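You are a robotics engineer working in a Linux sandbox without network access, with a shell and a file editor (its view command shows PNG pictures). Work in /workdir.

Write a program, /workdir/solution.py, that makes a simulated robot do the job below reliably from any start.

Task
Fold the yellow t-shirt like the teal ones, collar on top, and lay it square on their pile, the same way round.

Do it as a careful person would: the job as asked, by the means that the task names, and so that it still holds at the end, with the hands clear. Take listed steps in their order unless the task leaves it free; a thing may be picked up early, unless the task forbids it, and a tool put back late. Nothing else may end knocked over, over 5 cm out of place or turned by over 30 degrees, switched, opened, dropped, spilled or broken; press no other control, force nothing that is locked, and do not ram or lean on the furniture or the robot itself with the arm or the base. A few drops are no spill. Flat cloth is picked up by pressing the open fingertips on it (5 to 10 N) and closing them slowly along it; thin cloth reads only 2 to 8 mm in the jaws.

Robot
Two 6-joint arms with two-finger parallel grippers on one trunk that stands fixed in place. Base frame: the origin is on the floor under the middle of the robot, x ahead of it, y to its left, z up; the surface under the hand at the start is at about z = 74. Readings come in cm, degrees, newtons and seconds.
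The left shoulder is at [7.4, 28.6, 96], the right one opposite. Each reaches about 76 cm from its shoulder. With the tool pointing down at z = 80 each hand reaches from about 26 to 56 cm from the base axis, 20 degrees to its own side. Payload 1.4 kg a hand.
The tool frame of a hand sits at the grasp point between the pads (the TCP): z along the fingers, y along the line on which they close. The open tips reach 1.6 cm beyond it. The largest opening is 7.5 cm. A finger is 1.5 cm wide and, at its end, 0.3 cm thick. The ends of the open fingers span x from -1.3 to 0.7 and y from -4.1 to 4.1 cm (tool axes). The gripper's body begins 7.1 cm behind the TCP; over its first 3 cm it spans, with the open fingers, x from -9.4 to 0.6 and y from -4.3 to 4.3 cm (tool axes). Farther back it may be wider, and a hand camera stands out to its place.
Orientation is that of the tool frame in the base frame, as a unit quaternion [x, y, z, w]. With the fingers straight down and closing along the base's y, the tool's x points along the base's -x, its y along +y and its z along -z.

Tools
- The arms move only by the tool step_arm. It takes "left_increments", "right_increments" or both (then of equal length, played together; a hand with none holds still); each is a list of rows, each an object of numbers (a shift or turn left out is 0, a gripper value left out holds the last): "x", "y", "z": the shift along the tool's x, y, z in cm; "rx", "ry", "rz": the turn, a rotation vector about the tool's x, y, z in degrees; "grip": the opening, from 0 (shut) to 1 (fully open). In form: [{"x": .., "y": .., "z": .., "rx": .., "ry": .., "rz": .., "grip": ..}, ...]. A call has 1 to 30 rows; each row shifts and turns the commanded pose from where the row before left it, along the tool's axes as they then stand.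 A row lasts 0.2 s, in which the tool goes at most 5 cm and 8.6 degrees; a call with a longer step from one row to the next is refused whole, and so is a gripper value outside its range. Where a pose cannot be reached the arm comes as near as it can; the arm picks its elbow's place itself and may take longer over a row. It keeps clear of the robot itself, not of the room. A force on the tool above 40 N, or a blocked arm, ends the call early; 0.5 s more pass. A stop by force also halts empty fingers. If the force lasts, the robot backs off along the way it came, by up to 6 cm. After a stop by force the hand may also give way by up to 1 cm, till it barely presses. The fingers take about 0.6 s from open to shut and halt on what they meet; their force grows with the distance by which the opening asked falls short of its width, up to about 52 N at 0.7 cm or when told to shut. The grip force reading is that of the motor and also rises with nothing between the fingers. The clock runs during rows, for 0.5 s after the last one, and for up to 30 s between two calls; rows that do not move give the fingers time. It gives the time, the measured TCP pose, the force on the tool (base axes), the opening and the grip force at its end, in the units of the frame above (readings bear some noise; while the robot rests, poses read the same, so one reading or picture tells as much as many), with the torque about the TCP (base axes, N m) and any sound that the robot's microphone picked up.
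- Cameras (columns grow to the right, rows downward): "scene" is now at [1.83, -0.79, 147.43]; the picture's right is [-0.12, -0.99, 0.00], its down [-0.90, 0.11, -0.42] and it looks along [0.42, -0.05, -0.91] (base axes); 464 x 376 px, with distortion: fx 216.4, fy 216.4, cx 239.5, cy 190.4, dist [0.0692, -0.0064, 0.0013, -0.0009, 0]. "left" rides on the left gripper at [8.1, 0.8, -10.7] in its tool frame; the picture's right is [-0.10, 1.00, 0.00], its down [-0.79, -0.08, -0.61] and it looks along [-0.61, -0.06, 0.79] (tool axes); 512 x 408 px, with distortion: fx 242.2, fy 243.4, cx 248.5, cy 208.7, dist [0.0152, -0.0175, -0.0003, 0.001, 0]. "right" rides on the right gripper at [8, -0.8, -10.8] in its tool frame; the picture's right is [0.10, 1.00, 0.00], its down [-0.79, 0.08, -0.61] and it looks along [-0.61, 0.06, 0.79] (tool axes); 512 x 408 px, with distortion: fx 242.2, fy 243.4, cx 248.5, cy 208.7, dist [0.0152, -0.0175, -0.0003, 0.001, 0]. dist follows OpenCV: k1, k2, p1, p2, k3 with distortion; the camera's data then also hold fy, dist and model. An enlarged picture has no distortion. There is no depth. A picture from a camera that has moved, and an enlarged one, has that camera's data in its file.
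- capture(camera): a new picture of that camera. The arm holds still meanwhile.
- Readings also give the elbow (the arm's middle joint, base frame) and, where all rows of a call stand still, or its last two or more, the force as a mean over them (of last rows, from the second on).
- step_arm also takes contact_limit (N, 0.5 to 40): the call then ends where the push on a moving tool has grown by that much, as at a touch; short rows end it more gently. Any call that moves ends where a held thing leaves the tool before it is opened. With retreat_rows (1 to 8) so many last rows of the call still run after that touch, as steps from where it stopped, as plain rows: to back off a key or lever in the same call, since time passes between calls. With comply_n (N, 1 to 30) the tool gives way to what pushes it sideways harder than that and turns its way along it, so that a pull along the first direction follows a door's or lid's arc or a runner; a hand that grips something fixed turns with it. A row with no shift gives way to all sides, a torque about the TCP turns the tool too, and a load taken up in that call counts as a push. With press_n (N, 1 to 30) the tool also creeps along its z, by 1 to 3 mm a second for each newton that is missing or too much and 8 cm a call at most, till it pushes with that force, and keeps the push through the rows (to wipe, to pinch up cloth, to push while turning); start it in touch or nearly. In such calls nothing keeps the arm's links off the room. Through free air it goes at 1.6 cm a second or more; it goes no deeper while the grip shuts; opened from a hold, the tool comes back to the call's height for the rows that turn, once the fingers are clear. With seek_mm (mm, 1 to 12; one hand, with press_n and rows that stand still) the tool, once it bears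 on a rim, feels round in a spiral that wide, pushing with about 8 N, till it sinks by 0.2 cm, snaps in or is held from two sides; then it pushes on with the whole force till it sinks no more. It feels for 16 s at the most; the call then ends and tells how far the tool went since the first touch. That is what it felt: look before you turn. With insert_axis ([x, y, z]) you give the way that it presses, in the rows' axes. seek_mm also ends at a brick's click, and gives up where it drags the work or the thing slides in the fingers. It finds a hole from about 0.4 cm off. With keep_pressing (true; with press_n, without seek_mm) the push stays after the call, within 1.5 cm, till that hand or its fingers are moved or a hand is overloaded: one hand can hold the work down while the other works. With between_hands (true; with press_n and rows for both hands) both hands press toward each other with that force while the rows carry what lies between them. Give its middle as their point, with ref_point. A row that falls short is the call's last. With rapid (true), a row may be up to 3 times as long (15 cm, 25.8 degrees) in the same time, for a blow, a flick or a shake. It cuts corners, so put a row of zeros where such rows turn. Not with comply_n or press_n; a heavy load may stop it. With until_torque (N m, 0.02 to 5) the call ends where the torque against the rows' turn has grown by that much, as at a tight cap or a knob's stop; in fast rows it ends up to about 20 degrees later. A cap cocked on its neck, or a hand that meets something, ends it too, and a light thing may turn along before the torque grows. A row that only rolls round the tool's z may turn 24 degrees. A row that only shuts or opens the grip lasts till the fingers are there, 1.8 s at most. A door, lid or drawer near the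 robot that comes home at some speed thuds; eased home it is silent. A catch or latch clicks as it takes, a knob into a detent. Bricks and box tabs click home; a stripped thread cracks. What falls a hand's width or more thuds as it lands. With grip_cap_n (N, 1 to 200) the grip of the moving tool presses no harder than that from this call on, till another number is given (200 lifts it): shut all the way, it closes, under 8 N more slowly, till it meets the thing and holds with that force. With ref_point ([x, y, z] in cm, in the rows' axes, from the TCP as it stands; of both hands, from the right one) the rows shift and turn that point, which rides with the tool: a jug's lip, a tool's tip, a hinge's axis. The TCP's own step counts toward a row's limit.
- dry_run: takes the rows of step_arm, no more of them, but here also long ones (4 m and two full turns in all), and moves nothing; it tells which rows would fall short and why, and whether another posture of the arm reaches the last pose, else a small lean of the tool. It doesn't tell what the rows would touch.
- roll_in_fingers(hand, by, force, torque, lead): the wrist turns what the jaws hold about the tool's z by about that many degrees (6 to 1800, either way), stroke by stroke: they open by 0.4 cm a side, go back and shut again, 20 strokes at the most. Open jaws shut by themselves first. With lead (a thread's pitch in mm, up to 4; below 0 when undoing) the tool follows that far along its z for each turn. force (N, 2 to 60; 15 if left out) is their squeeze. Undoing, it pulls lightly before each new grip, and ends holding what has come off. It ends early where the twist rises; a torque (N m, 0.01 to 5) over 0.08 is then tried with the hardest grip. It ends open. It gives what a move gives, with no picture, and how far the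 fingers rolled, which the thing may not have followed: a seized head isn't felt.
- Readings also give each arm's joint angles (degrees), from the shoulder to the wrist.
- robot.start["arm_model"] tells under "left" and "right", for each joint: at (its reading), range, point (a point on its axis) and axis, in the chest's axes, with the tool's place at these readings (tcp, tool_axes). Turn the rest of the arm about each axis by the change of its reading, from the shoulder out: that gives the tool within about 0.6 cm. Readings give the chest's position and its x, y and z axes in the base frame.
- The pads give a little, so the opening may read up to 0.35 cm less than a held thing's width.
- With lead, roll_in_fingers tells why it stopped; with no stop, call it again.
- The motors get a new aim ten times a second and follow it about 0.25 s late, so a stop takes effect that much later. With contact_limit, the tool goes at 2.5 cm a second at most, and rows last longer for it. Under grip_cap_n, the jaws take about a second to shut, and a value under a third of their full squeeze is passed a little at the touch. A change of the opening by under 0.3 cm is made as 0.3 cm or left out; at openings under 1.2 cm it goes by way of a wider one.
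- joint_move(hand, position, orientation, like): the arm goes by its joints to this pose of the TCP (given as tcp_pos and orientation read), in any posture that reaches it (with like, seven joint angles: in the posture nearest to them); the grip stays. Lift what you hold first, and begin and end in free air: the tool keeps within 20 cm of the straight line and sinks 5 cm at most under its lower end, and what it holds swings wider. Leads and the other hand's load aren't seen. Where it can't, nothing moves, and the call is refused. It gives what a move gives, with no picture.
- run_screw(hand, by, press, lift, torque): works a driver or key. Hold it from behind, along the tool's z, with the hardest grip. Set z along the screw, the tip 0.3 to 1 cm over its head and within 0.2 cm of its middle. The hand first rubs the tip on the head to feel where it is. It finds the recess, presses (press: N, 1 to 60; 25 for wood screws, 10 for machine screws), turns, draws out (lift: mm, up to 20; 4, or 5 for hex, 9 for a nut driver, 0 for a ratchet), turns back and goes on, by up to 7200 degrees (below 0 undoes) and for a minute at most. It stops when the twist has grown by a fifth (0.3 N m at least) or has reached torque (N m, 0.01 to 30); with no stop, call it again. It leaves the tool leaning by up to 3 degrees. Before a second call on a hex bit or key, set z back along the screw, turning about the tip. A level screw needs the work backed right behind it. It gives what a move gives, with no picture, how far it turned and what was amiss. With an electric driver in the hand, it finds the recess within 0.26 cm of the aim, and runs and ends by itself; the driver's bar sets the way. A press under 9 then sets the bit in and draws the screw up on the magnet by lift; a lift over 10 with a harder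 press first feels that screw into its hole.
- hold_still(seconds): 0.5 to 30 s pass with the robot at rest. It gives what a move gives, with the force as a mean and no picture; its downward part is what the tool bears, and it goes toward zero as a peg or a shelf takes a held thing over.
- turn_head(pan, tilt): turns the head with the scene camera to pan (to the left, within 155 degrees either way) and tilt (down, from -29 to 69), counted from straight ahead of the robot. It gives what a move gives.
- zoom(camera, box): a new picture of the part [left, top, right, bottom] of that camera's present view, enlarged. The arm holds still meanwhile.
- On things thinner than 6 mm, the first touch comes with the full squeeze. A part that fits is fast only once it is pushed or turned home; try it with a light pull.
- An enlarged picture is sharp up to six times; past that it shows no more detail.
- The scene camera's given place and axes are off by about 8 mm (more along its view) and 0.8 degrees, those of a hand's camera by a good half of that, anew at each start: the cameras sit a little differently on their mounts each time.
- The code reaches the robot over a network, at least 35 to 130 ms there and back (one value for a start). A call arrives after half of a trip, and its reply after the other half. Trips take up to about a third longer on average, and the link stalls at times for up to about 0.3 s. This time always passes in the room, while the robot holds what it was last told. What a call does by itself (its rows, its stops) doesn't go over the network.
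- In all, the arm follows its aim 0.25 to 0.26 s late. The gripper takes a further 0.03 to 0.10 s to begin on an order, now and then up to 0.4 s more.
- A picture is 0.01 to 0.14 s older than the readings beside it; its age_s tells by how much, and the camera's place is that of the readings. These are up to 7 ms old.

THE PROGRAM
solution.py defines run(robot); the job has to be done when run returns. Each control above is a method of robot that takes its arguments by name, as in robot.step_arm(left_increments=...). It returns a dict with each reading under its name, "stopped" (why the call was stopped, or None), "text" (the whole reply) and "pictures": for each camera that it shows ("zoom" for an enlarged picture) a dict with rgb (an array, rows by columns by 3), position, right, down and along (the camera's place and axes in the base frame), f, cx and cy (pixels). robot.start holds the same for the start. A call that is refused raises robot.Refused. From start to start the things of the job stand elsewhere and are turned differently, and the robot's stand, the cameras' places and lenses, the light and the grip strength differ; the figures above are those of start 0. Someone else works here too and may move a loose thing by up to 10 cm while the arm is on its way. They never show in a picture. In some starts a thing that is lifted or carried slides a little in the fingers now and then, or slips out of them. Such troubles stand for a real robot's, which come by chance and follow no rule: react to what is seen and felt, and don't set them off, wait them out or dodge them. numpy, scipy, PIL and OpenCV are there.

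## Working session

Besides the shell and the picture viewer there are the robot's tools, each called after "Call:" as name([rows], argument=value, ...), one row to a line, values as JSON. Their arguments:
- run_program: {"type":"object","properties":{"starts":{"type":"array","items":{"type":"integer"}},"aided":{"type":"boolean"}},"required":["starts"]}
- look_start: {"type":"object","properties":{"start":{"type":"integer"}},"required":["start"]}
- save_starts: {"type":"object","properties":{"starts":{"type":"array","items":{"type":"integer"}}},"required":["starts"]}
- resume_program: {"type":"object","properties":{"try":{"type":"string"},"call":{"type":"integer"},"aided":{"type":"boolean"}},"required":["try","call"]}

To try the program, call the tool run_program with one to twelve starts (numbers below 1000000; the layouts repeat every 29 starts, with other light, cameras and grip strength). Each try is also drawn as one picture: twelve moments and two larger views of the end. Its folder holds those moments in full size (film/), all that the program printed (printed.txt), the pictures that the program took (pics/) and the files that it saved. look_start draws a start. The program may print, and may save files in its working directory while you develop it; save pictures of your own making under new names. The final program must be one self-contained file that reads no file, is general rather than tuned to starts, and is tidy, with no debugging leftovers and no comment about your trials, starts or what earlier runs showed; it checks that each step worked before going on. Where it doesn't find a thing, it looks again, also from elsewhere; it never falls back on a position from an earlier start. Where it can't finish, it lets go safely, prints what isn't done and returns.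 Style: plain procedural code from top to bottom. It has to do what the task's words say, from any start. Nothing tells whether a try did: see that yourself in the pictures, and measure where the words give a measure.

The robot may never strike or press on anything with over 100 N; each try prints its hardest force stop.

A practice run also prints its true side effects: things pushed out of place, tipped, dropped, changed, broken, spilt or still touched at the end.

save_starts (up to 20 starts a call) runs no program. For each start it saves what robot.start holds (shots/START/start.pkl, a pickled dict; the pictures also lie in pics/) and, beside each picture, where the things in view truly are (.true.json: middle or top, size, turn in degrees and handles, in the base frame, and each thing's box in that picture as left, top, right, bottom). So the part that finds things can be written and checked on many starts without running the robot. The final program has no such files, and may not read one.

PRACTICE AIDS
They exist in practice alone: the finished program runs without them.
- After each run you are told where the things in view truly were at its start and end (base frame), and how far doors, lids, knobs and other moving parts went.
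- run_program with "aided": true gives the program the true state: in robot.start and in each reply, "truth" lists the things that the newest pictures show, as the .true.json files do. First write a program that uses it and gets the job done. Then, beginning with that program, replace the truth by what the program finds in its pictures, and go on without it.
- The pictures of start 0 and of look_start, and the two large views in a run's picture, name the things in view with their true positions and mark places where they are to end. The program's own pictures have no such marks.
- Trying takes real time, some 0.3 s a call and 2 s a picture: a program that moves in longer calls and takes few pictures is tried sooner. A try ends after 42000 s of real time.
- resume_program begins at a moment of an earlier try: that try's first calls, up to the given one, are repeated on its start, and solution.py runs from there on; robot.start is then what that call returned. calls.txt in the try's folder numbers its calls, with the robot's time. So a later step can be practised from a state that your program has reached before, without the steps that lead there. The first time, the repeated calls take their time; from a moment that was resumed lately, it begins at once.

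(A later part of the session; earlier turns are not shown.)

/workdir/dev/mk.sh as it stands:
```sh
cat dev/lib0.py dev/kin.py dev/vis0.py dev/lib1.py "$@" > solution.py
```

View /workdir/pics/a.png

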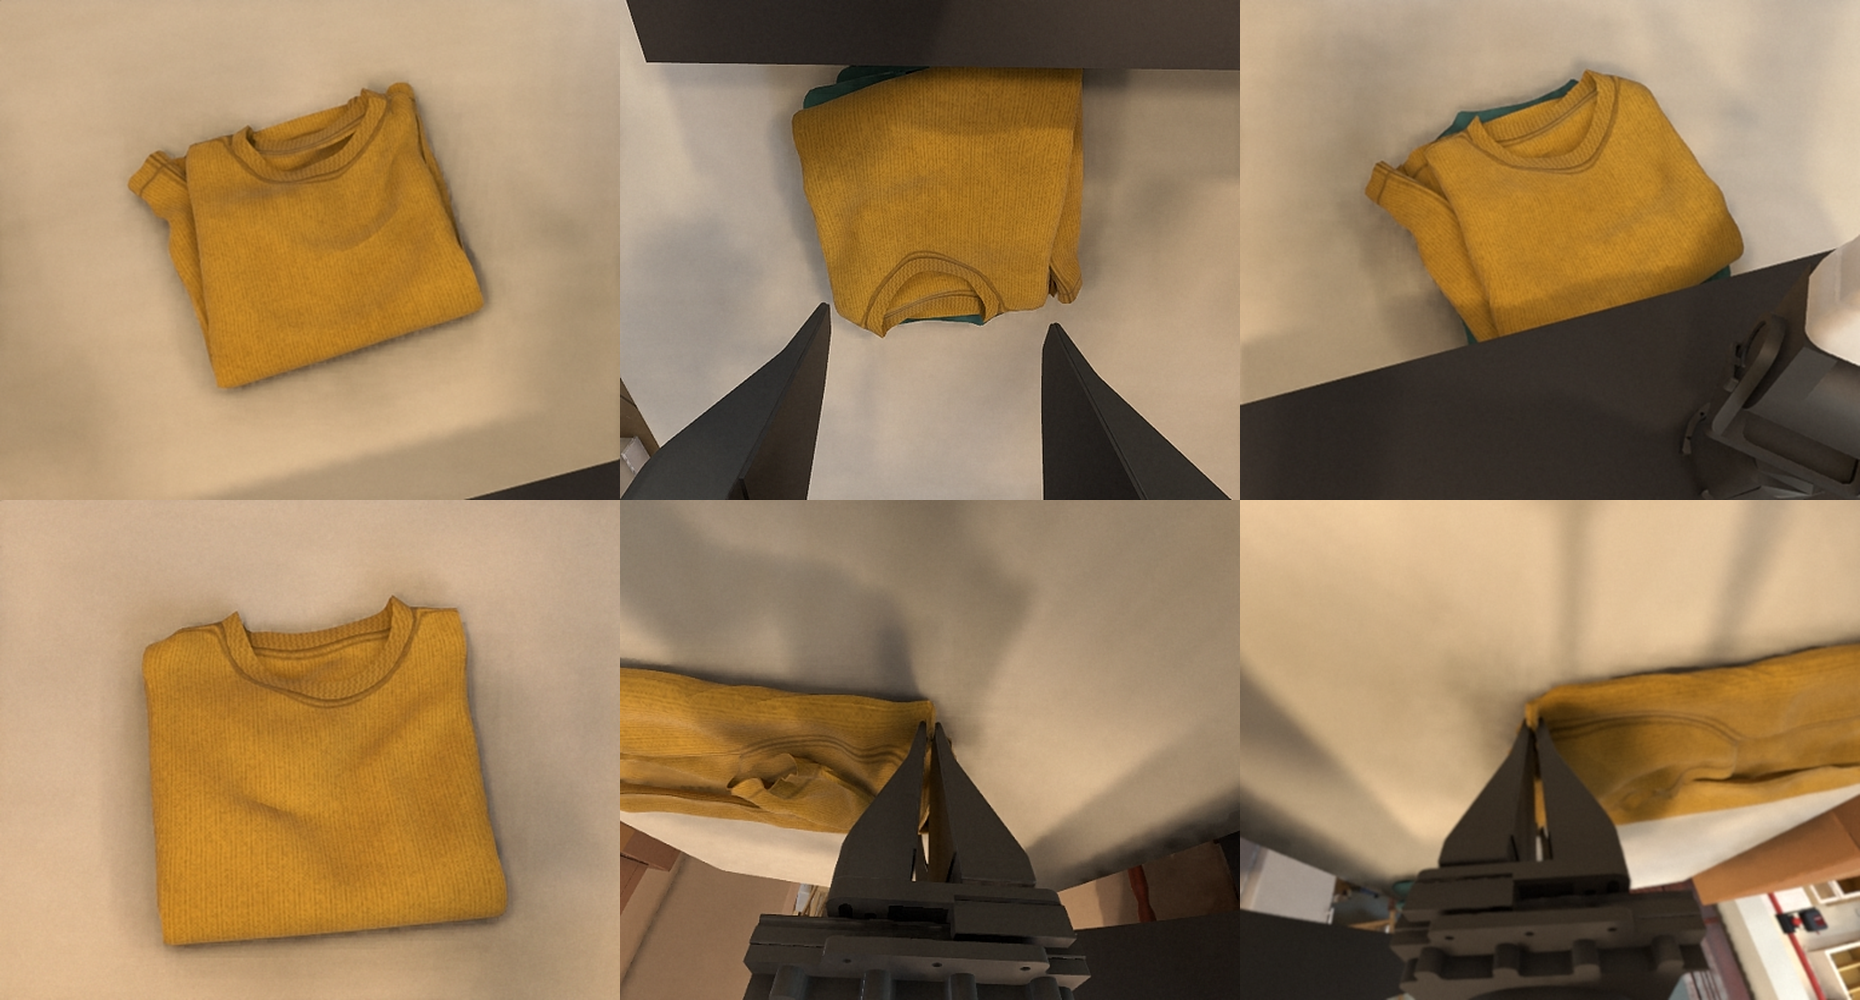

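```bash
cd /workdir && ls && cat mk.sh && wc -l src/* && cat src/a_base.py src/dbg.py src/b_move.py
```

```text
__pycache__
dev
mk.sh
old
pics
runs
shots
solution.py
src
start0
summ.py
v.sh
# sh mk.sh [state file to resume from]
cd /workdir; cat src/a_base.py src/dbg.py src/b_move.py src/c_see.py src/d_hand.py src/e_steps.py > solution.py
[ -n "$1" ] && echo "RESUME = '$(base64 -w0 $1)'" >> solution.py
python3 -m py_compile solution.py
  107 src/a_base.py
  100 src/b_move.py
  251 src/c_see.py
   83 src/d_hand.py
   40 src/dbg.py
  239 src/e_steps.py
  820 total
"""Fold the yellow t-shirt and lay it, collar up, on the pile of teal ones."""
import cv2
import numpy as np
from scipy import ndimage, optimize
from scipy.spatial.transform import Rotation

HANDS = ("left", "right")
SIDE = {"left": 1, "right": -1}
SHOULDER = {hand: np.array([6.0, 30 * SIDE[hand], 96]) for hand in HANDS}
UP = np.array([0.0, 0.0, 1.0])
TABLE = 74.0
TIP = np.array([-0.3, 0.0, 1.6])  # middle of the fingertips, in the tool frame
FULL_OPENING = 7.5
CELL = 0.2
MAP_X, MAP_Y = np.meshgrid(np.arange(8, 92, CELL), np.arange(-85, 60, CELL), indexing="ij")

# Left halves of two outlines as (u toward the collar, v to the left): a spread shirt from
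# the middle of its hem, and a folded one from its centre.
SPREAD = np.array([(0, 15.1), (23.3, 15.1), (21.9, 18.7), (30.1, 23.8), (36.4, 12.6), (38.2, 9), (40.2, 5), (38.7, 2)])
FOLDED = np.array([(-9.7, 3), (-9.2, 7.7), (-8.0, 8.6), (6.3, 8.6), (8.2, 6.8), (9.3, 4.5), (8.8, 2)])
FOLDED_WIDTH, FOLDED_LENGTH, PILE_HEIGHT = 18.0, 19.9, 4.0

state = {}


class Trouble(Exception):
    """A step did not go as planned."""


# ---------------------------------------------------------------- geometry
# A pose is (fingertip position, tool axes); a frame is (origin, heading).


def unit(heading):
    return np.array([np.cos(np.radians(heading)), np.sin(np.radians(heading)), 0.0])


def heading_of(vector):
    return np.degrees(np.arctan2(vector[1], vector[0]))


def turn(vector):
    return Rotation.from_rotvec(np.radians(vector)).as_matrix()


def turn_between(a, b):
    return np.degrees(Rotation.from_matrix(a.T @ b).as_rotvec())


def blend(a, b, t):
    return a @ turn(turn_between(a, b) * t)


def leaning(lean, toward):
    return turn(lean * unit(toward - 90))


def tool(yaw, lean=0, toward=0):
    """Tool axes: fingers down, turned by yaw, then pointed by lean toward a heading."""
    return leaning(lean, toward) @ turn(yaw * UP) @ np.diag([-1.0, 1.0, -1.0])


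def place(frame, u, v, height=0.0):
    """The point u along and v to the left in a frame, so high over the table."""
    origin, heading = frame
    return np.array([origin[0], origin[1], TABLE + height]) + u * unit(heading) + v * unit(heading + 90)


def local(frame, points):
    origin, heading = frame
    return (np.asarray(points)[..., :2] - origin[:2]) @ np.array([unit(heading)[:2], unit(heading + 90)[:2]]).T


def joints(hand, pose):
    """The arm's joint angles at a pose, and the length by which it could stretch further."""
    tip, axes = pose
    side = SIDE[hand]
    wrist = tip - axes @ (TIP + [4.41, 0, 16.64]) - SHOULDER[hand]
    azimuth = heading_of(wrist)
    out, across, fingers = unit(azimuth), unit(azimuth + 90), axes[:, 2]
    link = fingers - across * (fingers @ across)
    link /= np.linalg.norm(link)
    ahead, above = (wrist - 7.39 * link) @ out - 2, (wrist - 7.39 * link)[2]
    span, upper, fore = np.hypot(ahead, above), 26.4, 25.22
    a = np.degrees(np.arccos(np.clip((upper**2 + span**2 - fore**2) / (2 * upper * span), -1, 1)))
    b = np.degrees(np.arccos(np.clip((fore**2 + span**2 - upper**2) / (2 * fore * span), -1, 1)))
    shoulder, elbow = 90 - heading_of((ahead, above)) - a, 13.75 + a + b
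    pitch = 180 - heading_of((-link[2], link @ out)) - shoulder - elbow
    swing = 90 + side * np.degrees(np.arcsin(fingers @ across))
    front = np.cross(link, across)
    roll = side * heading_of((-axes[:, 0] @ front, axes[:, 0] @ np.cross(fingers, front)))
    return np.array([-side * azimuth, shoulder, elbow, pitch, swing, roll]), upper + fore - span


def in_reach(hand, pose):
    angles, slack = joints(hand, pose)
    return slack > 1.0 and angles[2] < 170 and abs(angles[3]) < 85 and abs(angles[4] - 90) < 84


def within_reach(hand, tip, axes):
    """The pose, with its fingers pointed away from the shoulder and rolled as far as it takes to reach it."""
    outward = heading_of(tip - SHOULDER[hand])
    poses = ((tip, leaning(lean, outward) @ axes) for lean in range(60))
    tip, axes = next((pose for pose in poses if in_reach(hand, pose)), (tip, axes))
    roll = joints(hand, (tip, axes))[0][5]
    return tip, axes @ turn(SIDE[hand] * (roll - np.clip(roll, -115, 115)) * UP)


import time, pickle, sys, traceback  #DBG
np.set_printoptions(suppress=True)
T0 = time.time()
def note(*a):
    with open('log.txt', 'a') as f: print(*a, file=f)
def keep(name, **k):
    state['n'] = state.get('n', 0) + 1
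    pickle.dump(k, open('k%02d_%s.pkl' % (state['n'], name), 'wb'))
def log(part):
    r = state['reading']; tag = sys._getframe(2).f_code.co_name
    for h, path in part.items():
        p, R = measured(h)
        note('%5.0f %5.1f' % (time.time() - T0, r['clock']), tag, h[0], p.round(2), 'err', (p - path[-1][0]).round(2), '%.1fdeg' % np.linalg.norm(turn_between(R, path[-1][1])), 'F', r[h + '_wrist_force'], 'gap', r[h + '_finger_gap'], r[h + '_finger_force'], r['stopped'] or '')
    for l in r['text'].split('\n'):
        if not l.startswith(('clock', 'left', 'right', 'chest', 'head')): note('     >', l)
def truth():
    for t in state['reading'].get('truth', []):
        note('   truth', {k: v for k, v in t.items() if k in ('centre', 'top_z', 'own_corners', 'neck', 'yaw', 'size', 'turn')})
def cap(*cs):
    for c in cs: state['robot'].capture(camera=c)
def begin(robot):
    state.update(robot=robot, reading=robot.start, mounts={h: [] for h in HANDS}, offset={h: np.zeros(3) for h in HANDS})
    if 'left_tcp_pos' not in robot.start: state['reading'] = robot.hold_still(seconds=0.5)
    state['scene'] = robot.capture(camera='scene')['pictures']['scene']
    state['aim'] = {h: measured(h) for h in HANDS}
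RESUME = None
def checkpoint(step):
    small = {k: state[k] for k in ('heading', 'mounts', 'offset', 'packet', 'pile', 'lined_up') if k in state}
    c = state['reading']['clock']
    note('== %s at %.1f' % (step.__name__, c))
    import zlib
    open('state_%05.1f_%s.z' % (c, step.__name__), 'wb').write(zlib.compress(pickle.dumps((step.__name__, small))))
def resumed(steps):
    if RESUME is None: return steps
    import zlib, base64
    name, small = pickle.loads(zlib.decompress(base64.b64decode(RESUME)))
    state.update(small)
    state['scene'] = state['robot'].capture(camera='scene')['pictures']['scene']
    return steps[[s.__name__ for s in steps].index(name):]

# ------------------------------------------------------------------ motion


def reading(hand, name):
    return state["reading"][f"{hand}_{name}"]


def measured(hand):
    axes = Rotation.from_quat(reading(hand, "orientation")).as_matrix()
    return np.array(reading(hand, "tcp_pos")) + axes @ TIP, axes


def rows_along(hand, path):
    """Rows for step_arm through (tip, axes) or (tip, axes, opening), from the hand's present aim."""
    rows, (tip, axes) = [], state["aim"][hand]
    for next_tip, next_axes, *opening in path:
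        shift = axes.T @ (next_tip - next_axes @ TIP - tip + axes @ TIP)
        row = dict(zip(("x", "y", "z", "rx", "ry", "rz"), map(float, [*shift, *turn_between(axes, next_axes)])))
        if opening:
            row["grip"] = float(opening[0]) / FULL_OPENING
        rows.append(row)
        tip, axes = next_tip, next_axes
    return rows


def feasible(paths):
    rows = {f"{hand}_increments": rows_along(hand, path) for hand, path in paths.items()}
    text = state["robot"].dry_run(**rows)["text"]
    note("   dry:", text[:300].replace("\n", " | "))  #DBG
    return "fall short" not in text


def play(paths, **options):
    """Run the hands' paths together; raise Trouble where they are stopped or fall short."""
    for first in range(0, len(next(iter(paths.values()))), 30):
        part = {hand: path[first:first + 30] for hand, path in paths.items()}
        rows = {f"{hand}_increments": rows_along(hand, path) for hand, path in part.items()}
        state["reading"] = state["robot"].step_arm(**rows, **options)
        fault = state["reading"]["stopped"]
        log(part)  #DBG
        for hand, path in part.items():
            (tip, axes), (true_tip, true_axes) = path[-1][:2], measured(hand)
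            if "press_n" in options:
                sunk = (true_tip - tip) @ axes[:, 2] + max(0.0, reading(hand, "wrist_force")[2]) / 14
                tip = tip + sunk * axes[:, 2]
            lag = max(np.linalg.norm(tip - true_tip) / 2.5, np.linalg.norm(turn_between(axes, true_axes)) / 5)
            if lag > (2 if "press_n" in options else 1):
                fault = fault or f"the {hand} hand fell short of its aim"
            if "press_n" not in options and tip[2] > TABLE + 3.5:
                trust = 1.0 if lag > 0.35 else 0.5
                tip, axes = tip + trust * (true_tip - tip), blend(axes, true_axes, trust)
            state["aim"][hand] = tip, axes
        if fault:
            state["aim"].update({hand: measured(hand) for hand in part})
            raise Trouble(fault)


def fractions(count):
    return np.arange(1, count + 1) / count


def line(start, end, count, *opening):
    return [(start[0] + (end[0] - start[0]) * t, blend(start[1], end[1], t), *opening) for t in fractions(count)]


def route(stops, *opening, step=4.6):
    """Straight paths from the present aims through stops, each a pose for every moving hand."""
    paths, last = {hand: [] for hand in stops[0]}, state["aim"]
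    for stop in stops:
        stop, count = {hand: within_reach(hand, *pose) for hand, pose in stop.items()}, 1
        for hand, (tip, axes) in stop.items():
            angle = np.linalg.norm(turn_between(last[hand][1], axes))
            count = max(count, int(np.ceil(max(np.linalg.norm(tip - last[hand][0]) / step, angle / 8.3))))
        for hand in stop:
            paths[hand] += line(last[hand], stop[hand], count, *opening)
        last = stop
    return paths


def shifted(poses, shift):
    return {hand: (pose[0] + shift, pose[1]) for hand, pose in poses.items()}


def aims(hands=HANDS):
    return {hand: state["aim"][hand] for hand in hands}


def park(right=(33, -29)):
    """Lift the hands and take them out of the head camera's view of the work."""
    aside = {hand: (np.array([*spot, TABLE + 17]), tool(0)) for hand, spot in zip(HANDS, ((33, 33), right))}
    stops = [{}, {}, {}]
    for hand, (tip, axes) in aims().items():
        if np.linalg.norm(tip - aside[hand][0]) > 2:
            lifted = tip + max(0.0, TABLE + 11 - tip[2]) * UP
            stops[0][hand], stops[2][hand] = (lifted, axes), aside[hand]
            halfway = tool(-80 * SIDE[hand]) if axes[0, 0] > 0.5 else blend(axes, tool(0), 0.5)
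            stops[1][hand] = (lifted + aside[hand][0]) / 2, halfway
    if stops[0]:
        play(route(stops))
```

```bash
cd /workdir && cat src/c_see.py src/d_hand.py
```

```text
# ------------------------------------------------------------------ vision
# The head camera's pictures are laid out as maps of the table. Each hand camera then
# tells where its fingertips are on that map, which takes out the errors of both.


def project(picture, points):
    rays = np.asarray(points, float) - picture["position"]
    depth = np.maximum(rays @ picture["along"], 1e-3)
    x, y = rays @ picture["right"] / depth, rays @ picture["down"] / depth
    k1, k2, p1, p2, k3 = picture.get("dist", np.zeros(5))
    r2 = np.minimum(x * x + y * y, 3)
    radial = 1 + r2 * (k1 + r2 * (k2 + r2 * k3))
    x, y = x * radial + 2 * p1 * x * y + p2 * (r2 + 2 * x * x), y * radial + p1 * (r2 + 2 * y * y) + 2 * p2 * x * y
    return np.stack([picture["cx"] + picture["f"] * x, picture["cy"] + picture.get("fy", picture["f"]) * y], -1)


def rays_of(picture, pixels):
    lens = np.array([[picture["f"], 0, picture["cx"]], [0, picture.get("fy", picture["f"]), picture["cy"]], [0, 0, 1]])
    dist = np.array(picture.get("dist", np.zeros(5)))
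    flat = cv2.undistortPoints(np.array(pixels, float).reshape(-1, 1, 2), lens, dist).reshape(-1, 2)
    return flat[:, :1] * picture["right"] + flat[:, 1:] * picture["down"] + picture["along"]


def colours(picture):
    """Masks of the yellow and teal cloth and of the pale table, whatever the colour of the light."""
    red, green, blue = np.log(cv2.GaussianBlur(picture["rgb"], (0, 0), 0.8) + 8.0).transpose(2, 0, 1)
    greenness, yellowness, bright = green - red, green - blue, red > np.log(100)
    plain = bright & (np.abs(greenness + 0.1) < 0.22) & (yellowness < 0.35)
    cast = (np.median(greenness[plain]), np.median(yellowness[plain])) if plain.sum() > 2000 else (-0.13, 0.17)
    teal = (greenness - cast[0] > 0.27) & (green > np.log(30))
    yellow = (yellowness - cast[1] > 0.45) & (red > np.log(45)) & ~teal
    return {"yellow": yellow, "teal": teal, "pale": bright & ~yellow & ~teal}


def on_map(picture, mask, height):
    pixels = project(picture, np.stack([MAP_X, MAP_Y, np.full_like(MAP_X, TABLE + height)], -1)).astype("f4")
    return cv2.remap(mask.astype("f4"), pixels[..., 0], pixels[..., 1], cv2.INTER_LINEAR) > 0.5


def largest(mask):
    labels, count = ndimage.label(ndimage.binary_opening(mask, iterations=2))
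    return ndimage.binary_fill_holes(labels == 1 + np.argmax(np.bincount(labels.ravel(), minlength=2)[1:]))


def cells(mask):
    return np.c_[MAP_X[mask], MAP_Y[mask]]


def distance_field(mask):
    outside, inside = (cv2.distanceTransform(m.astype("u1"), cv2.DIST_L2, cv2.DIST_MASK_PRECISE) for m in (~mask, mask))
    return np.where(mask, 0.5 - inside, outside - 0.5).astype(float) * CELL


def sample(grid, points):
    index = [(points[..., 0] - MAP_X[0, 0]) / CELL, (points[..., 1] - MAP_Y[0, 0]) / CELL]
    return ndimage.map_coordinates(grid, index, order=1, mode="nearest")


def zoom_on(centre, half):
    scene = state["scene"]
    corners = project(scene, [[centre[0] + a, centre[1] + b, TABLE + 1] for a in (-half, half) for b in (-half, half)])
    size = scene["rgb"].shape[1::-1]
    box = [*np.clip(corners.min(0), 0, size), *np.clip(corners.max(0), 0, size)]
    return state["robot"].zoom(camera="scene", box=[int(edge) for edge in box])["pictures"]["zoom"]


def footprint(picture, colour, heights):
    """Where on the map the picture shows that colour at all of these heights; notes what the robot hides."""
    masks = colours(picture)
    dark = ndimage.binary_opening(~np.any(list(masks.values()), axis=0), iterations=8)
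    state["hidden"] = ndimage.binary_dilation(on_map(picture, dark, heights[0]) | on_map(picture, dark, heights[-1]), iterations=4)
    return largest(np.all([on_map(picture, masks[colour], height) for height in heights], axis=0))


def find(colour, heights=(0.4,)):
    """Footprint of the cloth of that colour, from a wide picture and then a close one."""
    for pan in (None, 20, -45, -15):
        if pan is not None:
            state["robot"].turn_head(pan=pan, tilt=65)
        state["scene"] = state["robot"].capture(camera="scene")["pictures"]["scene"]
        points = cells(footprint(state["scene"], colour, heights))
        if len(points) > 1500:
            low, high = points.min(0), points.max(0)
            return footprint(zoom_on((low + high) / 2, max(high - low) / 2 + 5), colour, heights)
    raise Trouble(f"no {colour} shirt is in view")


def extent(points, axis, low, high):
    """The ends, along one axis, of the points that lie between low and high on the other."""
    band = points[(points[:, 1 - axis] > min(low, high)) & (points[:, 1 - axis] < max(low, high)), axis]
    if len(band) < 20:
        raise Trouble("the cloth is not where its outline should be")
    return np.percentile(band, [0.5, 99.5]) + [-0.15, 0.15]


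def edge_near(mask, point, inward):
    """Where the line through a point, followed inward, first meets the shape."""
    points = point + np.arange(-4, 4, 0.05)[:, None] * inward
    inside = sample(mask.astype(float), points) > 0.5
    if inside[0] or not inside.any():
        raise Trouble("the edge of the cloth is not where it should be")
    return points[np.argmax(inside)]


def square_frame(mask, heading):
    """Frame (middle of the near edge, heading), length and width of a roughly oblong shape."""
    points = cells(mask)
    if len(points) < 1000:
        raise Trouble("the cloth is not in view")
    frame = points.mean(0), heading
    for _ in range(4):
        inside = local(frame, points)
        near, far = extent(inside, 0, -7, 7)
        along = np.linspace(near + 3.5, far - 5, 10)
        edges = np.array([extent(inside, 1, u - 0.5, u + 0.5) for u in along])
        slope, middle = np.polyfit(along, edges.mean(1), 1)
        frame = place(frame, 0, middle), frame[1] + np.degrees(np.arctan(slope))
    return (place(frame, near, 0), frame[1]), far - near, np.median(edges[:, 1] - edges[:, 0])


def outline(half, left=np.inf, right=np.inf):
    """A whole outline from its left half, cut off so far to either side."""
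    return np.clip(np.vstack([half, half[::-1] * [1, -1]]), [-np.inf, -right], [np.inf, left])


def fit_outline(mask, corners, headings, origin=None):
    """Lay an outline on a shape that may be partly hidden.

    Gives its frame, the share of the outline that is seen and how far the shape sticks out of it."""
    if mask.sum() < 1500:
        raise Trouble("the cloth is not in view")
    anchor = np.array([35.0, 0.0])
    drawn = np.round((corners + anchor - [MAP_X[0, 0], MAP_Y[0, 0]]) / CELL).astype("i4")
    shape = cv2.fillPoly(np.zeros(mask.shape, "u1"), [drawn[:, ::-1].copy()], 1) > 0
    field, middle = distance_field(shape), cells(shape).mean(0) - anchor
    rim = cells(mask & ~ndimage.binary_erosion(mask))[::2]
    weight = 1 - 0.8 * sample(state["hidden"].astype(float), rim)

    def beyond(guess):
        return sample(field, local((guess[:2], guess[2]), rim) + anchor) + CELL / 2

    def misfit(guess, scale):
        off = beyond(guess)
        scale = np.where(off > 0, 2 * scale, scale)
        return np.where(off > 0, 1, weight) * off / np.sqrt(1 + (off / scale) ** 2)

    fits = []
    for heading in headings:
        guess = [*(place((cells(mask).mean(0), heading), *-middle) if origin is None else origin)[:2], heading]
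        for scale in (4, 1.5, 0.6):
            fit = optimize.least_squares(misfit, guess, args=(scale,), x_scale=[1, 1, 3], max_nfev=25)
            guess = fit.x
        fits.append(fit)
    best = min(fits, key=lambda fit: fit.cost).x
    frame = place((best, 0), 0, 0), best[2]
    edge = np.array([place(frame, u, v) for u, v in cells(shape & ~ndimage.binary_erosion(shape))[::3] - anchor])
    return frame, np.mean(np.abs(sample(distance_field(mask), edge)) < 1.2), np.percentile(beyond(best), 99)


def find_pile():
    """Frame and footprint of the pile; the right arm moves on while it hides too much of it."""
    for spot in ((30, -55), (30, -14), (40, -45)):
        park(right=spot)
        try:
            mask = find("teal", (1.5, 3.0))
            frame, seen, excess = fit_outline(mask, outline(FOLDED), (-25, 0, 25))
        except Trouble:
            continue
        note("   pile", frame[0].round(1), "%.1f seen %.2f excess %.1f" % (frame[1], seen, excess))  #DBG
        if seen > 0.6 and excess < 2:
            state["pile"] = mask
            return frame
    raise Trouble("the pile is not in view")


def mount_error(picture, pose, gap):
    """How far a hand camera sits from its given place (tool axes), from where it shows the fingertips."""
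    tip, axes = pose
    bright = np.log(cv2.GaussianBlur(picture["rgb"][..., 0].astype("f4"), (0, 0), 0.8) + 10)
    bright += 0.4 * colours(picture)["yellow"].astype("f4")
    score, kernel, fade = 0, np.ones((7, 7), "u1"), np.exp(-np.arange(41) / 14)[:, None]
    for s in (-1, 1):
        wedge = np.zeros((41, 61), "u1")
        cv2.fillPoly(wedge, [np.array([[30 + s * a, b] for a, b in ((-2, 10), (-5, 22), (-4, 40), (20, 40), (2, 10))])], 1)
        outer, inner = (cv2.dilate(wedge, kernel) - wedge) * fade, (wedge - cv2.erode(wedge, kernel)) * fade
        u, v = project(picture, tip + axes @ [0.9, s * (gap / 2 + 0.15), 0])
        patch = cv2.getRectSubPix(bright, (111, 91), (u, v + 10))
        match = cv2.matchTemplate(patch, (outer / outer.sum() - inner / inner.sum()).astype("f4"), cv2.TM_CCORR)
        score = score + ndimage.maximum_filter(match, 3)
    down, right = np.array(np.unravel_index(np.argmax(cv2.GaussianBlur(score, (0, 0), 1.5)), score.shape)) - 25
    depth = (tip - picture["position"]) @ picture["along"]
    return -axes.T @ (right * np.array(picture["right"]) + down * np.array(picture["down"])) * depth / picture["f"]


def rim_pixels(picture, colour, pose, gap):
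    """Pixels of a hand camera's picture where cloth of that colour borders on the table."""
    tip, axes = pose
    masks = colours(picture)
    labels, _ = ndimage.label(ndimage.binary_opening(masks[colour], iterations=2))
    cloth = (np.bincount(labels.ravel()) > 1500)[labels] & (labels > 0)
    table = ndimage.binary_dilation(ndimage.binary_opening(masks["pale"], iterations=3), iterations=5)
    rim = (cloth & ~ndimage.binary_erosion(cloth, border_value=1) & table).astype("u1")
    finger = np.array([[1.3, -0.4, 0.3], [1.3, 0.7, 0.3], [-0.7, -0.4, 0.3], [-4.7, -0.4, -6.6], [0.3, -0.5, -6.6], [0.3, 4, -6.6], [-4.7, 4, -6.6]])
    for s in (-1, 1):
        corners = project(picture, tip + (finger + [0, gap / 2, 0]) * [1, s, 1] @ axes.T)
        cv2.fillConvexPoly(rim, cv2.convexHull(corners.astype("i4")), 0)
    rim[int(project(picture, tip - 6.1 * axes[:, 2])[1]):] = 0
    return np.argwhere(rim)[::3, ::-1]


def locate_hand(hand, mask, colour="yellow", height=0.4):
    """Update the offset between a hand's readings and the map, by laying its camera's view on the map."""
    picture = dict(state["robot"].capture(camera=hand)["pictures"][hand])
    (tip, axes), gap = measured(hand), reading(hand, "finger_gap")
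    state["mounts"][hand].append(mount_error(picture, (tip, axes), gap))
    picture["position"] = picture["position"] + axes @ np.median(state["mounts"][hand], axis=0)
    pixels = rim_pixels(picture, colour, (tip, axes), gap)
    if len(pixels) < 30:
        return False
    field = distance_field(mask)

    def hits(error, rays):
        tilt = turn(error[3:])
        eye, rays = tip + error[:3] + tilt @ (picture["position"] - tip), rays @ tilt.T
        return eye + rays * (TABLE + height - eye[2]) / np.minimum(rays[:, 2:], -0.05)

    rays = rays_of(picture, pixels)
    reach = np.linalg.norm((hits(np.zeros(6), rays) - tip)[:, :2], axis=1)
    rays, noise = rays[reach < 28], 0.15 + 0.015 * reach[reach < 28]
    if len(rays) < 30:
        return False
    expected, spread = np.r_[state["offset"][hand], 0, 0, 0], np.array([1.2, 1.2, 0.4, 2.5, 2.5, 3])

    def misfit(error, scale):
        off = sample(field, hits(error, rays)) / noise / scale
        return np.r_[0.5 * scale * np.sign(off) * np.sqrt(np.log1p(off**2)), (error - expected) / spread * max(1, scale / 2)]

    error = expected
    for scale in (8, 3, 1.5):
        error = optimize.least_squares(misfit, error, args=(scale,), x_scale=spread, max_nfev=20).x
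    share = np.mean(np.abs(sample(field, hits(error, rays))) < 2 * noise)
    note("   locate", hand, error.round(2), "share %.2f" % share, len(rays), state["mounts"][hand][-1].round(2))  #DBG
    keep("loc", picture=picture, tip=tip, axes=axes, gap=gap, mask=mask, colour=colour, height=height, error=error, expected=expected, hand=hand)  #DBG
    if share < 0.7 or np.abs((error - expected) / spread).max() > 3.2:
        return False
    state["offset"][hand] = np.array([error[0], error[1], 0.0])
    return True



# ---------------------------------------------------------- handling cloth


def on_readings(poses):
    """Poses on the map as the hands have to read them."""
    return {hand: within_reach(hand, tip - state["offset"][hand], axes) for hand, (tip, axes) in poses.items()}


def tip_on_map(hand):
    return measured(hand)[0] + state["offset"][hand]


def press_on(mask, spots, opening, force, height=0.4, via=()):
    """Hover over spots on the cloth, see that it still lies there, and press the fingertips on it."""
    play(route([on_readings(stop) for stop in (*via, shifted(spots, 4.5 * UP))], opening))
    picture = zoom_on(cells(mask).mean(0), 30)
    shown = ndimage.binary_opening(on_map(picture, colours(picture)["yellow"], height), iterations=2)
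    if np.sum(shown & (np.abs(distance_field(mask) - 6.5) < 5)) * CELL**2 > 6:
        raise Trouble("the shirt was moved")
    for hand in spots:
        locate_hand(hand, mask, height=height)
    down = on_readings({hand: (tip + (0.3 + abs(axes[2, 0])) * UP, axes) for hand, (tip, axes) in spots.items()})
    play(route([shifted(down, 2 * UP), down], step=1.5))
    for _ in range(3):
        before = {hand: measured(hand)[0][2] for hand in spots}
        play({hand: [pose] * 3 for hand, pose in aims(spots).items()}, press_n=force)
        if all(reading(hand, "wrist_force")[2] > 0.6 * force or before[hand] - measured(hand)[0][2] < 0.1 for hand in spots):
            cap(*spots)  #DBG
            return
    raise Trouble("the fingertips did not meet the cloth")


def slide(hands, frame, goal):
    """Take the cloth under the fingertips along the table from one frame to another."""
    def pose(hand, t):
        tip, axes = state["aim"][hand]
        pivot, rotation = frame[0] - state["offset"][hand], turn((goal[1] - frame[1]) * t * UP)
        return pivot + (goal[0] - frame[0]) * t + rotation @ (tip - pivot) + 0.25 * UP, rotation @ axes

    travel = max(np.linalg.norm(pose(hand, 1)[0] - pose(hand, 0)[0]) for hand in hands)
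    steps = fractions(int(max(abs(goal[1] - frame[1]) / 7, travel / 1.1)) + 2) * (1 + 0.6 / max(travel, 3))
    play({hand: [within_reach(hand, *pose(hand, t)) for t in steps] for hand in hands}, press_n=2.5)
    cap(*hands)  #DBG
    play(route([shifted(aims(hands), 5 * UP)]))


def pinch(mask, grips, opening, bite, **options):
    """Pinch up the cloth; each grip is a point on its edge, the way inward and the tool's axes."""
    spots = {hand: (edge + inward * (bite - opening / 2), axes) for hand, (edge, inward, axes) in grips.items()}
    press_on(mask, spots, opening, 7, **options)
    gaps = [*(opening + (1 - opening) * fractions(int((opening - 1) / 0.7))), 0.0]
    play({hand: [(tip + grips[hand][1] * (opening - gap) / 2, axes, gap) for gap in gaps]
          for hand, (tip, axes) in aims(grips).items()}, press_n=7)
    cap(*grips)  #DBG
    check_hold(grips)


def check_hold(hands):
    for hand in hands:
        if reading(hand, "finger_gap") < 0.08:
            raise Trouble(f"the {hand} hand holds no cloth")


def stroke_off(poses, onward, opening, sweep):
    """Open the fingers and stroke the held edge flat; sweep lists how far onward and up they go."""
    play({hand: [(*within_reach(hand, tip + ahead * onward + rise * UP, axes), opening) for ahead, rise in sweep]
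          for hand, (tip, axes) in poses.items()})


def clear_of_pile(frame, points, margin, most):
    """The frame, moved to the left until these points of it keep their distance from the pile."""
    field = distance_field(state["pile"])
    for shift in np.arange(0, most + 0.1, 0.5):
        moved = frame[0] + [0, shift, 0], frame[1]
        if sample(field, np.array([place(moved, u, v) for u, v in points])).min() > margin:
            break
    return moved


def ahead_of_robot(x):
    return np.array([x, 0, TABLE]) + np.mean(list(state["offset"].values()), axis=0)
```

```bash
cd /workdir && cat src/e_steps.py
```

```text
# ------------------------------------------------------------------- steps
# Each step looks first. It returns True if its work is done, and else does that work.


def square_up():
    """Slide the spread shirt to where both hands reach both of its sides."""
    mask = find("yellow")
    frame, seen, excess = fit_outline(mask, outline(SPREAD), range(-90, 91, 45))
    note("   flat", frame[0].round(1), "%.1f seen %.2f excess %.1f" % (frame[1], seen, excess)); truth()  #DBG
    if seen < 0.6 or excess > 3:
        raise Trouble("the shirt does not lie spread out")

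    def goal():
        return clear_of_pile((ahead_of_robot(46.4), 0.0), outline(SPREAD) - [20, 0], 5.5, 3)

    centre = place(frame, 20, 0)
    shift = goal()[0] - centre
    if abs(shift[0]) + abs(frame[1]) / 4 < 1.6 and abs(shift[1]) < 2 and state["mounts"]["left"]:
        return True
    u = 20 + 8 * shift[0] / max(np.linalg.norm(shift), 3)
    yaws = {hand: frame[1] - 40 * SIDE[hand] for hand in HANDS}
    press_on(mask, {hand: (place(frame, u, 12 * SIDE[hand], 0.2), tool(yaw, 15, yaw)) for hand, yaw in yaws.items()}, 3.0, 6)
    slide(HANDS, (centre, frame[1]), goal())
    park()


def fold_side(side):
    """Fold the left (1) or the right (-1) side, with its sleeve, over the back."""
    mask, half = find("yellow"), FOLDED_WIDTH / 2
    before, after = ((np.inf, np.inf), (half, np.inf)) if side > 0 else ((half, np.inf), (half, half))
    frame, seen, excess = fit_outline(mask, outline(SPREAD, *after), (-15, 15))
    note("   after", frame[0].round(1), "%.1f seen %.2f excess %.1f" % (frame[1], seen, excess)); truth()  #DBG
    if seen > 0.7 and excess < 2:
        return True
    frame, seen, excess = fit_outline(mask, outline(SPREAD, *before), (-15, 15))
    note("   before", frame[0].round(1), "%.1f seen %.2f excess %.1f" % (frame[1], seen, excess))  #DBG
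    if seen < 0.7 or excess > 3:
        raise Trouble("the side of the shirt lies crooked")

    def way(heading):
        return unit(frame[1] + side * heading)

    def pose(u, v, height, yaw, lean=0, toward=0):
        return place(frame, u, side * v, height), tool(frame[1] + side * yaw, lean, frame[1] + side * toward)

    sleeve, hem = HANDS[::side]
    grips = {}
    for hand, (point, axes), inward in ((sleeve, pose(28, 22.5, 0.2, 32, 6, 32), way(-58)), (hem, pose(2.2, 15.1, 0.2, 176), way(-88))):
        grips[hand] = edge_near(mask, point, inward), inward, axes
    pinch(mask, grips, 3.4, 2.5, via=[{sleeve: pose(24, 24, 12, 20), hem: pose(6, -6, 12, 110)}])

    starts, ends, paths = aims(), {}, {}
    for hand, slack, height, angles in ((sleeve, 0.9, 1.8, (14, 32, -10)), (hem, 1.3, 1.6, (170, 50, 90))):
        u, v = local(frame, tip_on_map(hand))
        ends[hand] = pose(u, FOLDED_WIDTH + slack - side * v, height, *angles)
    ends = on_readings(ends)
    for hand, arch in ((sleeve, 9.5), (hem, 3.5)):
        (start, first), (end, last), paths[hand] = starts[hand], ends[hand], []
        for t in fractions(14):
            across = 0.35 * t + 0.65 * (1 - np.cos(np.pi * t)) / 2
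            tip = start + (end - start) * [across, across, t**3] + arch * np.sin(np.pi * t) * UP
            paths[hand].append(within_reach(hand, tip, blend(first, last, t)))
    play(paths)
    cap(*HANDS)  #DBG
    check_hold(HANDS)
    stroke_off(ends, way(-90), 1.9, ((0, 0), (0.8, 0), (1.6, 0), (2.4, 0.3), (3, 1.5), (3, 4), (2, 7)))
    park()


def fold_left_side():
    return fold_side(1)


def fold_right_side():
    return fold_side(-1)


def turn_round():
    """Turn the strip, a quarter turn at a time, until its collar is next to the robot."""
    mask, half = find("yellow"), FOLDED_WIDTH / 2
    frame, seen, excess = fit_outline(mask, outline(SPREAD, half, half), state["heading"] + np.array([-40, 0, 40]))
    note("   strip", frame[0].round(1), "%.1f seen %.2f excess %.1f" % (frame[1], seen, excess)); truth()  #DBG
    if seen < 0.6:
        raise Trouble("the folded sides have come undone")
    centre, heading = place(frame, 19.5, 0), frame[1]
    second = heading < -60
    goal = clear_of_pile((ahead_of_robot(47 if second else 44), -180 if second else -90), [(0, 0)], 24, 7)
    if abs(heading + 180) < 12 and np.linalg.norm(goal[0] - centre) < 4:
        return True
    spots = {}
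    for hand, yaw in zip(HANDS, heading + 90 * second + np.array([0, 90])):
        spots[hand] = place((centre, heading), -7.5 * SIDE[hand], (-5.7 if second else 5.7) * SIDE[hand], 0.2), tool(yaw, 15, yaw)
    press_on(mask, spots, 1.5, 6, height=0.5)
    state["heading"] = (heading + goal[1]) / 2
    slide(HANDS, (centre, heading), goal)
    park()


def fold_in_half():
    """Take the strip by its shoulders, draw it toward the robot and lay the collar on the hem."""
    mask = find("yellow")
    frame, length, width = square_frame(mask, 0)
    note("   half", frame[0].round(1), "%.1f length %.1f width %.1f" % (frame[1], length, width)); truth()  #DBG
    if abs(length - FOLDED_LENGTH) < 3:
        return True
    if length < 33:
        raise Trouble("the shirt is folded at the wrong place")
    heading, inside, grips = frame[1], local(frame, cells(mask)), {}
    for hand, edge in zip(HANDS[::-1], extent(inside, 1, 3, 6)):
        v, yaw = edge - 2.2 * SIDE[hand], heading - 90 * SIDE[hand]
        u = extent(inside, 0, v + 0.4 * SIDE[hand], v + 1.2 * SIDE[hand])[0]
        grips[hand] = place(frame, u, v, 0.2), unit(heading), leaning(7, heading) @ tool(yaw, 21, yaw)
    pinch(mask, grips, 4.4, 3.3, height=0.5)
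    across = {hand: local(frame, tip_on_map(hand))[1] + 0.3 * SIDE[hand] for hand in HANDS}

    def stop(u, height, lean):
        return on_readings({hand: (place(frame, u, across[hand], height), leaning(lean, heading + 180) @ grips[hand][2]) for hand in HANDS})

    back = (ahead_of_robot(20.5) - frame[0])[0]
    play(route([stop(3, 4, 0), stop(0, 12, 0), stop(back, 15.5, 0)], step=3))
    check_hold(HANDS)
    lying = footprint(zoom_on(place(frame, 15, 0), 20), "yellow", [0.4])
    hem = extent(local(frame, cells(lying)), 0, -6, 6)[1]
    note("   hem %.1f" % hem); truth(); cap(*HANDS)  #DBG
    end = stop(hem - 2, 2.3, 32)
    play(route([stop(hem - 18.4, 16.9, 7), stop(hem - 4, 4.5, 24), end], step=3.5))
    check_hold(HANDS)
    stroke_off(end, unit(heading), 2.5, ((0.1, 0), (0.3, 0), (1, -0.1), (2, -0.3), (3, -0.3), (3.5, 1.2), (3.5, 4), (2.5, 7)))
    park()


def find_packet():
    """Footprint and frame of the folded shirt, whose outline is learnt when it is first seen."""
    mask = find("yellow", (0.5, 1.5))
    if "packet" not in state:
        frame, length, _ = square_frame(mask, 0)
        rim = cv2.convexHull(local(frame, cells(mask)).astype("f4"))[:, 0]
        state.update(packet=rim - [length / 2, 0], heading=frame[1])
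    frame, seen, excess = fit_outline(mask, state["packet"], state["heading"] + np.array([-15, 15]))
    note("   packet", frame[0].round(1), "%.1f seen %.2f excess %.1f" % (frame[1], seen, excess)); truth()  #DBG
    if seen < 0.6 or excess > 2.5:
        raise Trouble("the folded shirt has lost its shape")
    return mask, frame


def line_up():
    """Slide the folded shirt to the left of the pile, in line with it."""
    pile = find_pile()
    mask, frame = find_packet()
    u, v = local(pile, frame[0])
    if abs(u) < 1 and 23 < v < 28 and abs(frame[1] - pile[1]) < 5:
        state.update(lined_up=(mask, frame, pile))
        return True
    goal = place(pile, 0, 25), pile[1]
    yaw = heading_of(goal[0] - SHOULDER["right"]) + frame[1] - goal[1]
    lean = np.interp(goal[0][0], [24, 32, 46, 60], [-18, 0, 0, 25])
    press_on(mask, {"right": (place(frame, -0.5, 0, 0.9), tool(yaw, lean, yaw))}, FULL_OPENING, 4, height=1.0)
    state["heading"] = (frame[1] + goal[1]) / 2
    slide(["right"], frame, goal)


def lay_on_pile():
    """Draw the folded shirt by its right edge up onto the pile."""
    mask, frame, pile = state["lined_up"]
    pitch = np.clip(2 * (pile[0][0] - 35), -15, 20)

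    def axes(heading, lean):
        return leaning(lean, heading + 90) @ tool(heading, pitch, heading)

    inward = unit(frame[1] + 90)
    edge = edge_near(mask, place(frame, -0.6, -FOLDED_WIDTH / 2, 0.2), inward)
    pinch(mask, {"right": (edge, inward, axes(frame[1], 12))}, 4.6, 3.6, height=1.0)
    along, across = local(frame, tip_on_map("right"))

    def stop(u, v, height, lean=50):
        tip = place(pile, u, v, height) - state["offset"]["right"]
        poses = [(tip, axes(pile[1], angle)) for angle in range(lean, -40, -1)]
        return {"right": next((pose for pose in poses if in_reach("right", pose)), poses[-1])}

    start, high = local(pile, tip_on_map("right"))[1], PILE_HEIGHT + 4.5
    play(route([stop(along, start - 2, 3, 35), stop(along, 12, high), stop(along, 4, high)], step=2.5))
    zoom_on(pile[0], 22); cap("right"); truth()  #DBG
    play(route([stop(along, across + 1, high)], step=2))
    check_hold(["right"])
    held = footprint(zoom_on(pile[0], 18), "yellow", (PILE_HEIGHT + 0.5, PILE_HEIGHT + 1.5))
    leftward = local(pile, np.dstack([MAP_X, MAP_Y]))[..., 1]
    state["hidden"] |= leftward < 1
    seen_at, seen, excess = fit_outline(held & (leftward > 0), state["packet"], [pile[1]], pile[0])
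    note("   held", local(pile, seen_at[0]).round(1), "%.1f seen %.2f excess %.1f" % (seen_at[1] - pile[1], seen, excess), along, across); cap("right"); truth()  #DBG
    across -= 1.5
    low = PILE_HEIGHT + 2.2
    play(route([stop(along, across + 0.5, high), stop(along, across, low)], step=1.5))
    zoom_on(pile[0], 18); cap("right"); truth()  #DBG
    sweep = ((0.1, 0.2), (0.5, 0.4), (1.2, 0.4), (2, 0.4), (3, 0.4), (4, 0.6), (5, 2), (5, 5), (4, 8))
    play({"right": [(*stop(along, across - ahead, low + rise)["right"], 3.0) for ahead, rise in sweep]})
    cap("right")  #DBG
    play(route([{'right': within_reach('right', place(pile, -4, 0, 23), tool(0))}], 7.5)); state['robot'].zoom(camera='right', box=[70, 0, 430, 290])  #DBG
    park(right=(30, -55))
    laid = find("yellow", (PILE_HEIGHT + 0.5, PILE_HEIGHT + 1.5))
    seen_at, seen, excess = fit_outline(laid, state["packet"], [pile[1]])
    note("   laid", local(pile, seen_at[0]).round(1), "%.1f seen %.2f excess %.1f" % (seen_at[1] - pile[1], seen, excess)); truth()  #DBG
    return True


def look_round():
    find_pile()
    park()
    return True


def let_go():
    state["reading"] = state["robot"].hold_still(seconds=0.5)
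    state["aim"] = {hand: measured(hand) for hand in HANDS}
    play({hand: [(tip + rise * UP, axes, 3.0) for rise in (0.3, 0.5, 0.7, 3, 6)] for hand, (tip, axes) in aims().items()})
    park()


STEPS = (look_round, square_up, fold_left_side, fold_right_side, turn_round, fold_in_half, line_up, lay_on_pile)


def run(robot):
    state.update(robot=robot, heading=0.0, mounts={hand: [] for hand in HANDS}, offset={hand: np.zeros(3) for hand in HANDS})
    state["reading"] = robot.turn_head(pan=-15, tilt=65)
    state["aim"] = {hand: measured(hand) for hand in HANDS}
    steps = STEPS
    steps = resumed(steps)  #DBG
    for step in steps:
        for _ in range(5):
            try:
                checkpoint(step)  #DBG
                if step():
                    break
            except (Trouble, robot.Refused) as trouble:
                print(f"{step.__name__}: {trouble}")
                note("TROUBLE", step.__name__, trouble); cap("scene", *HANDS)  #DBG
                let_go()
        else:
            print("not done:", step.__name__)
            return
```

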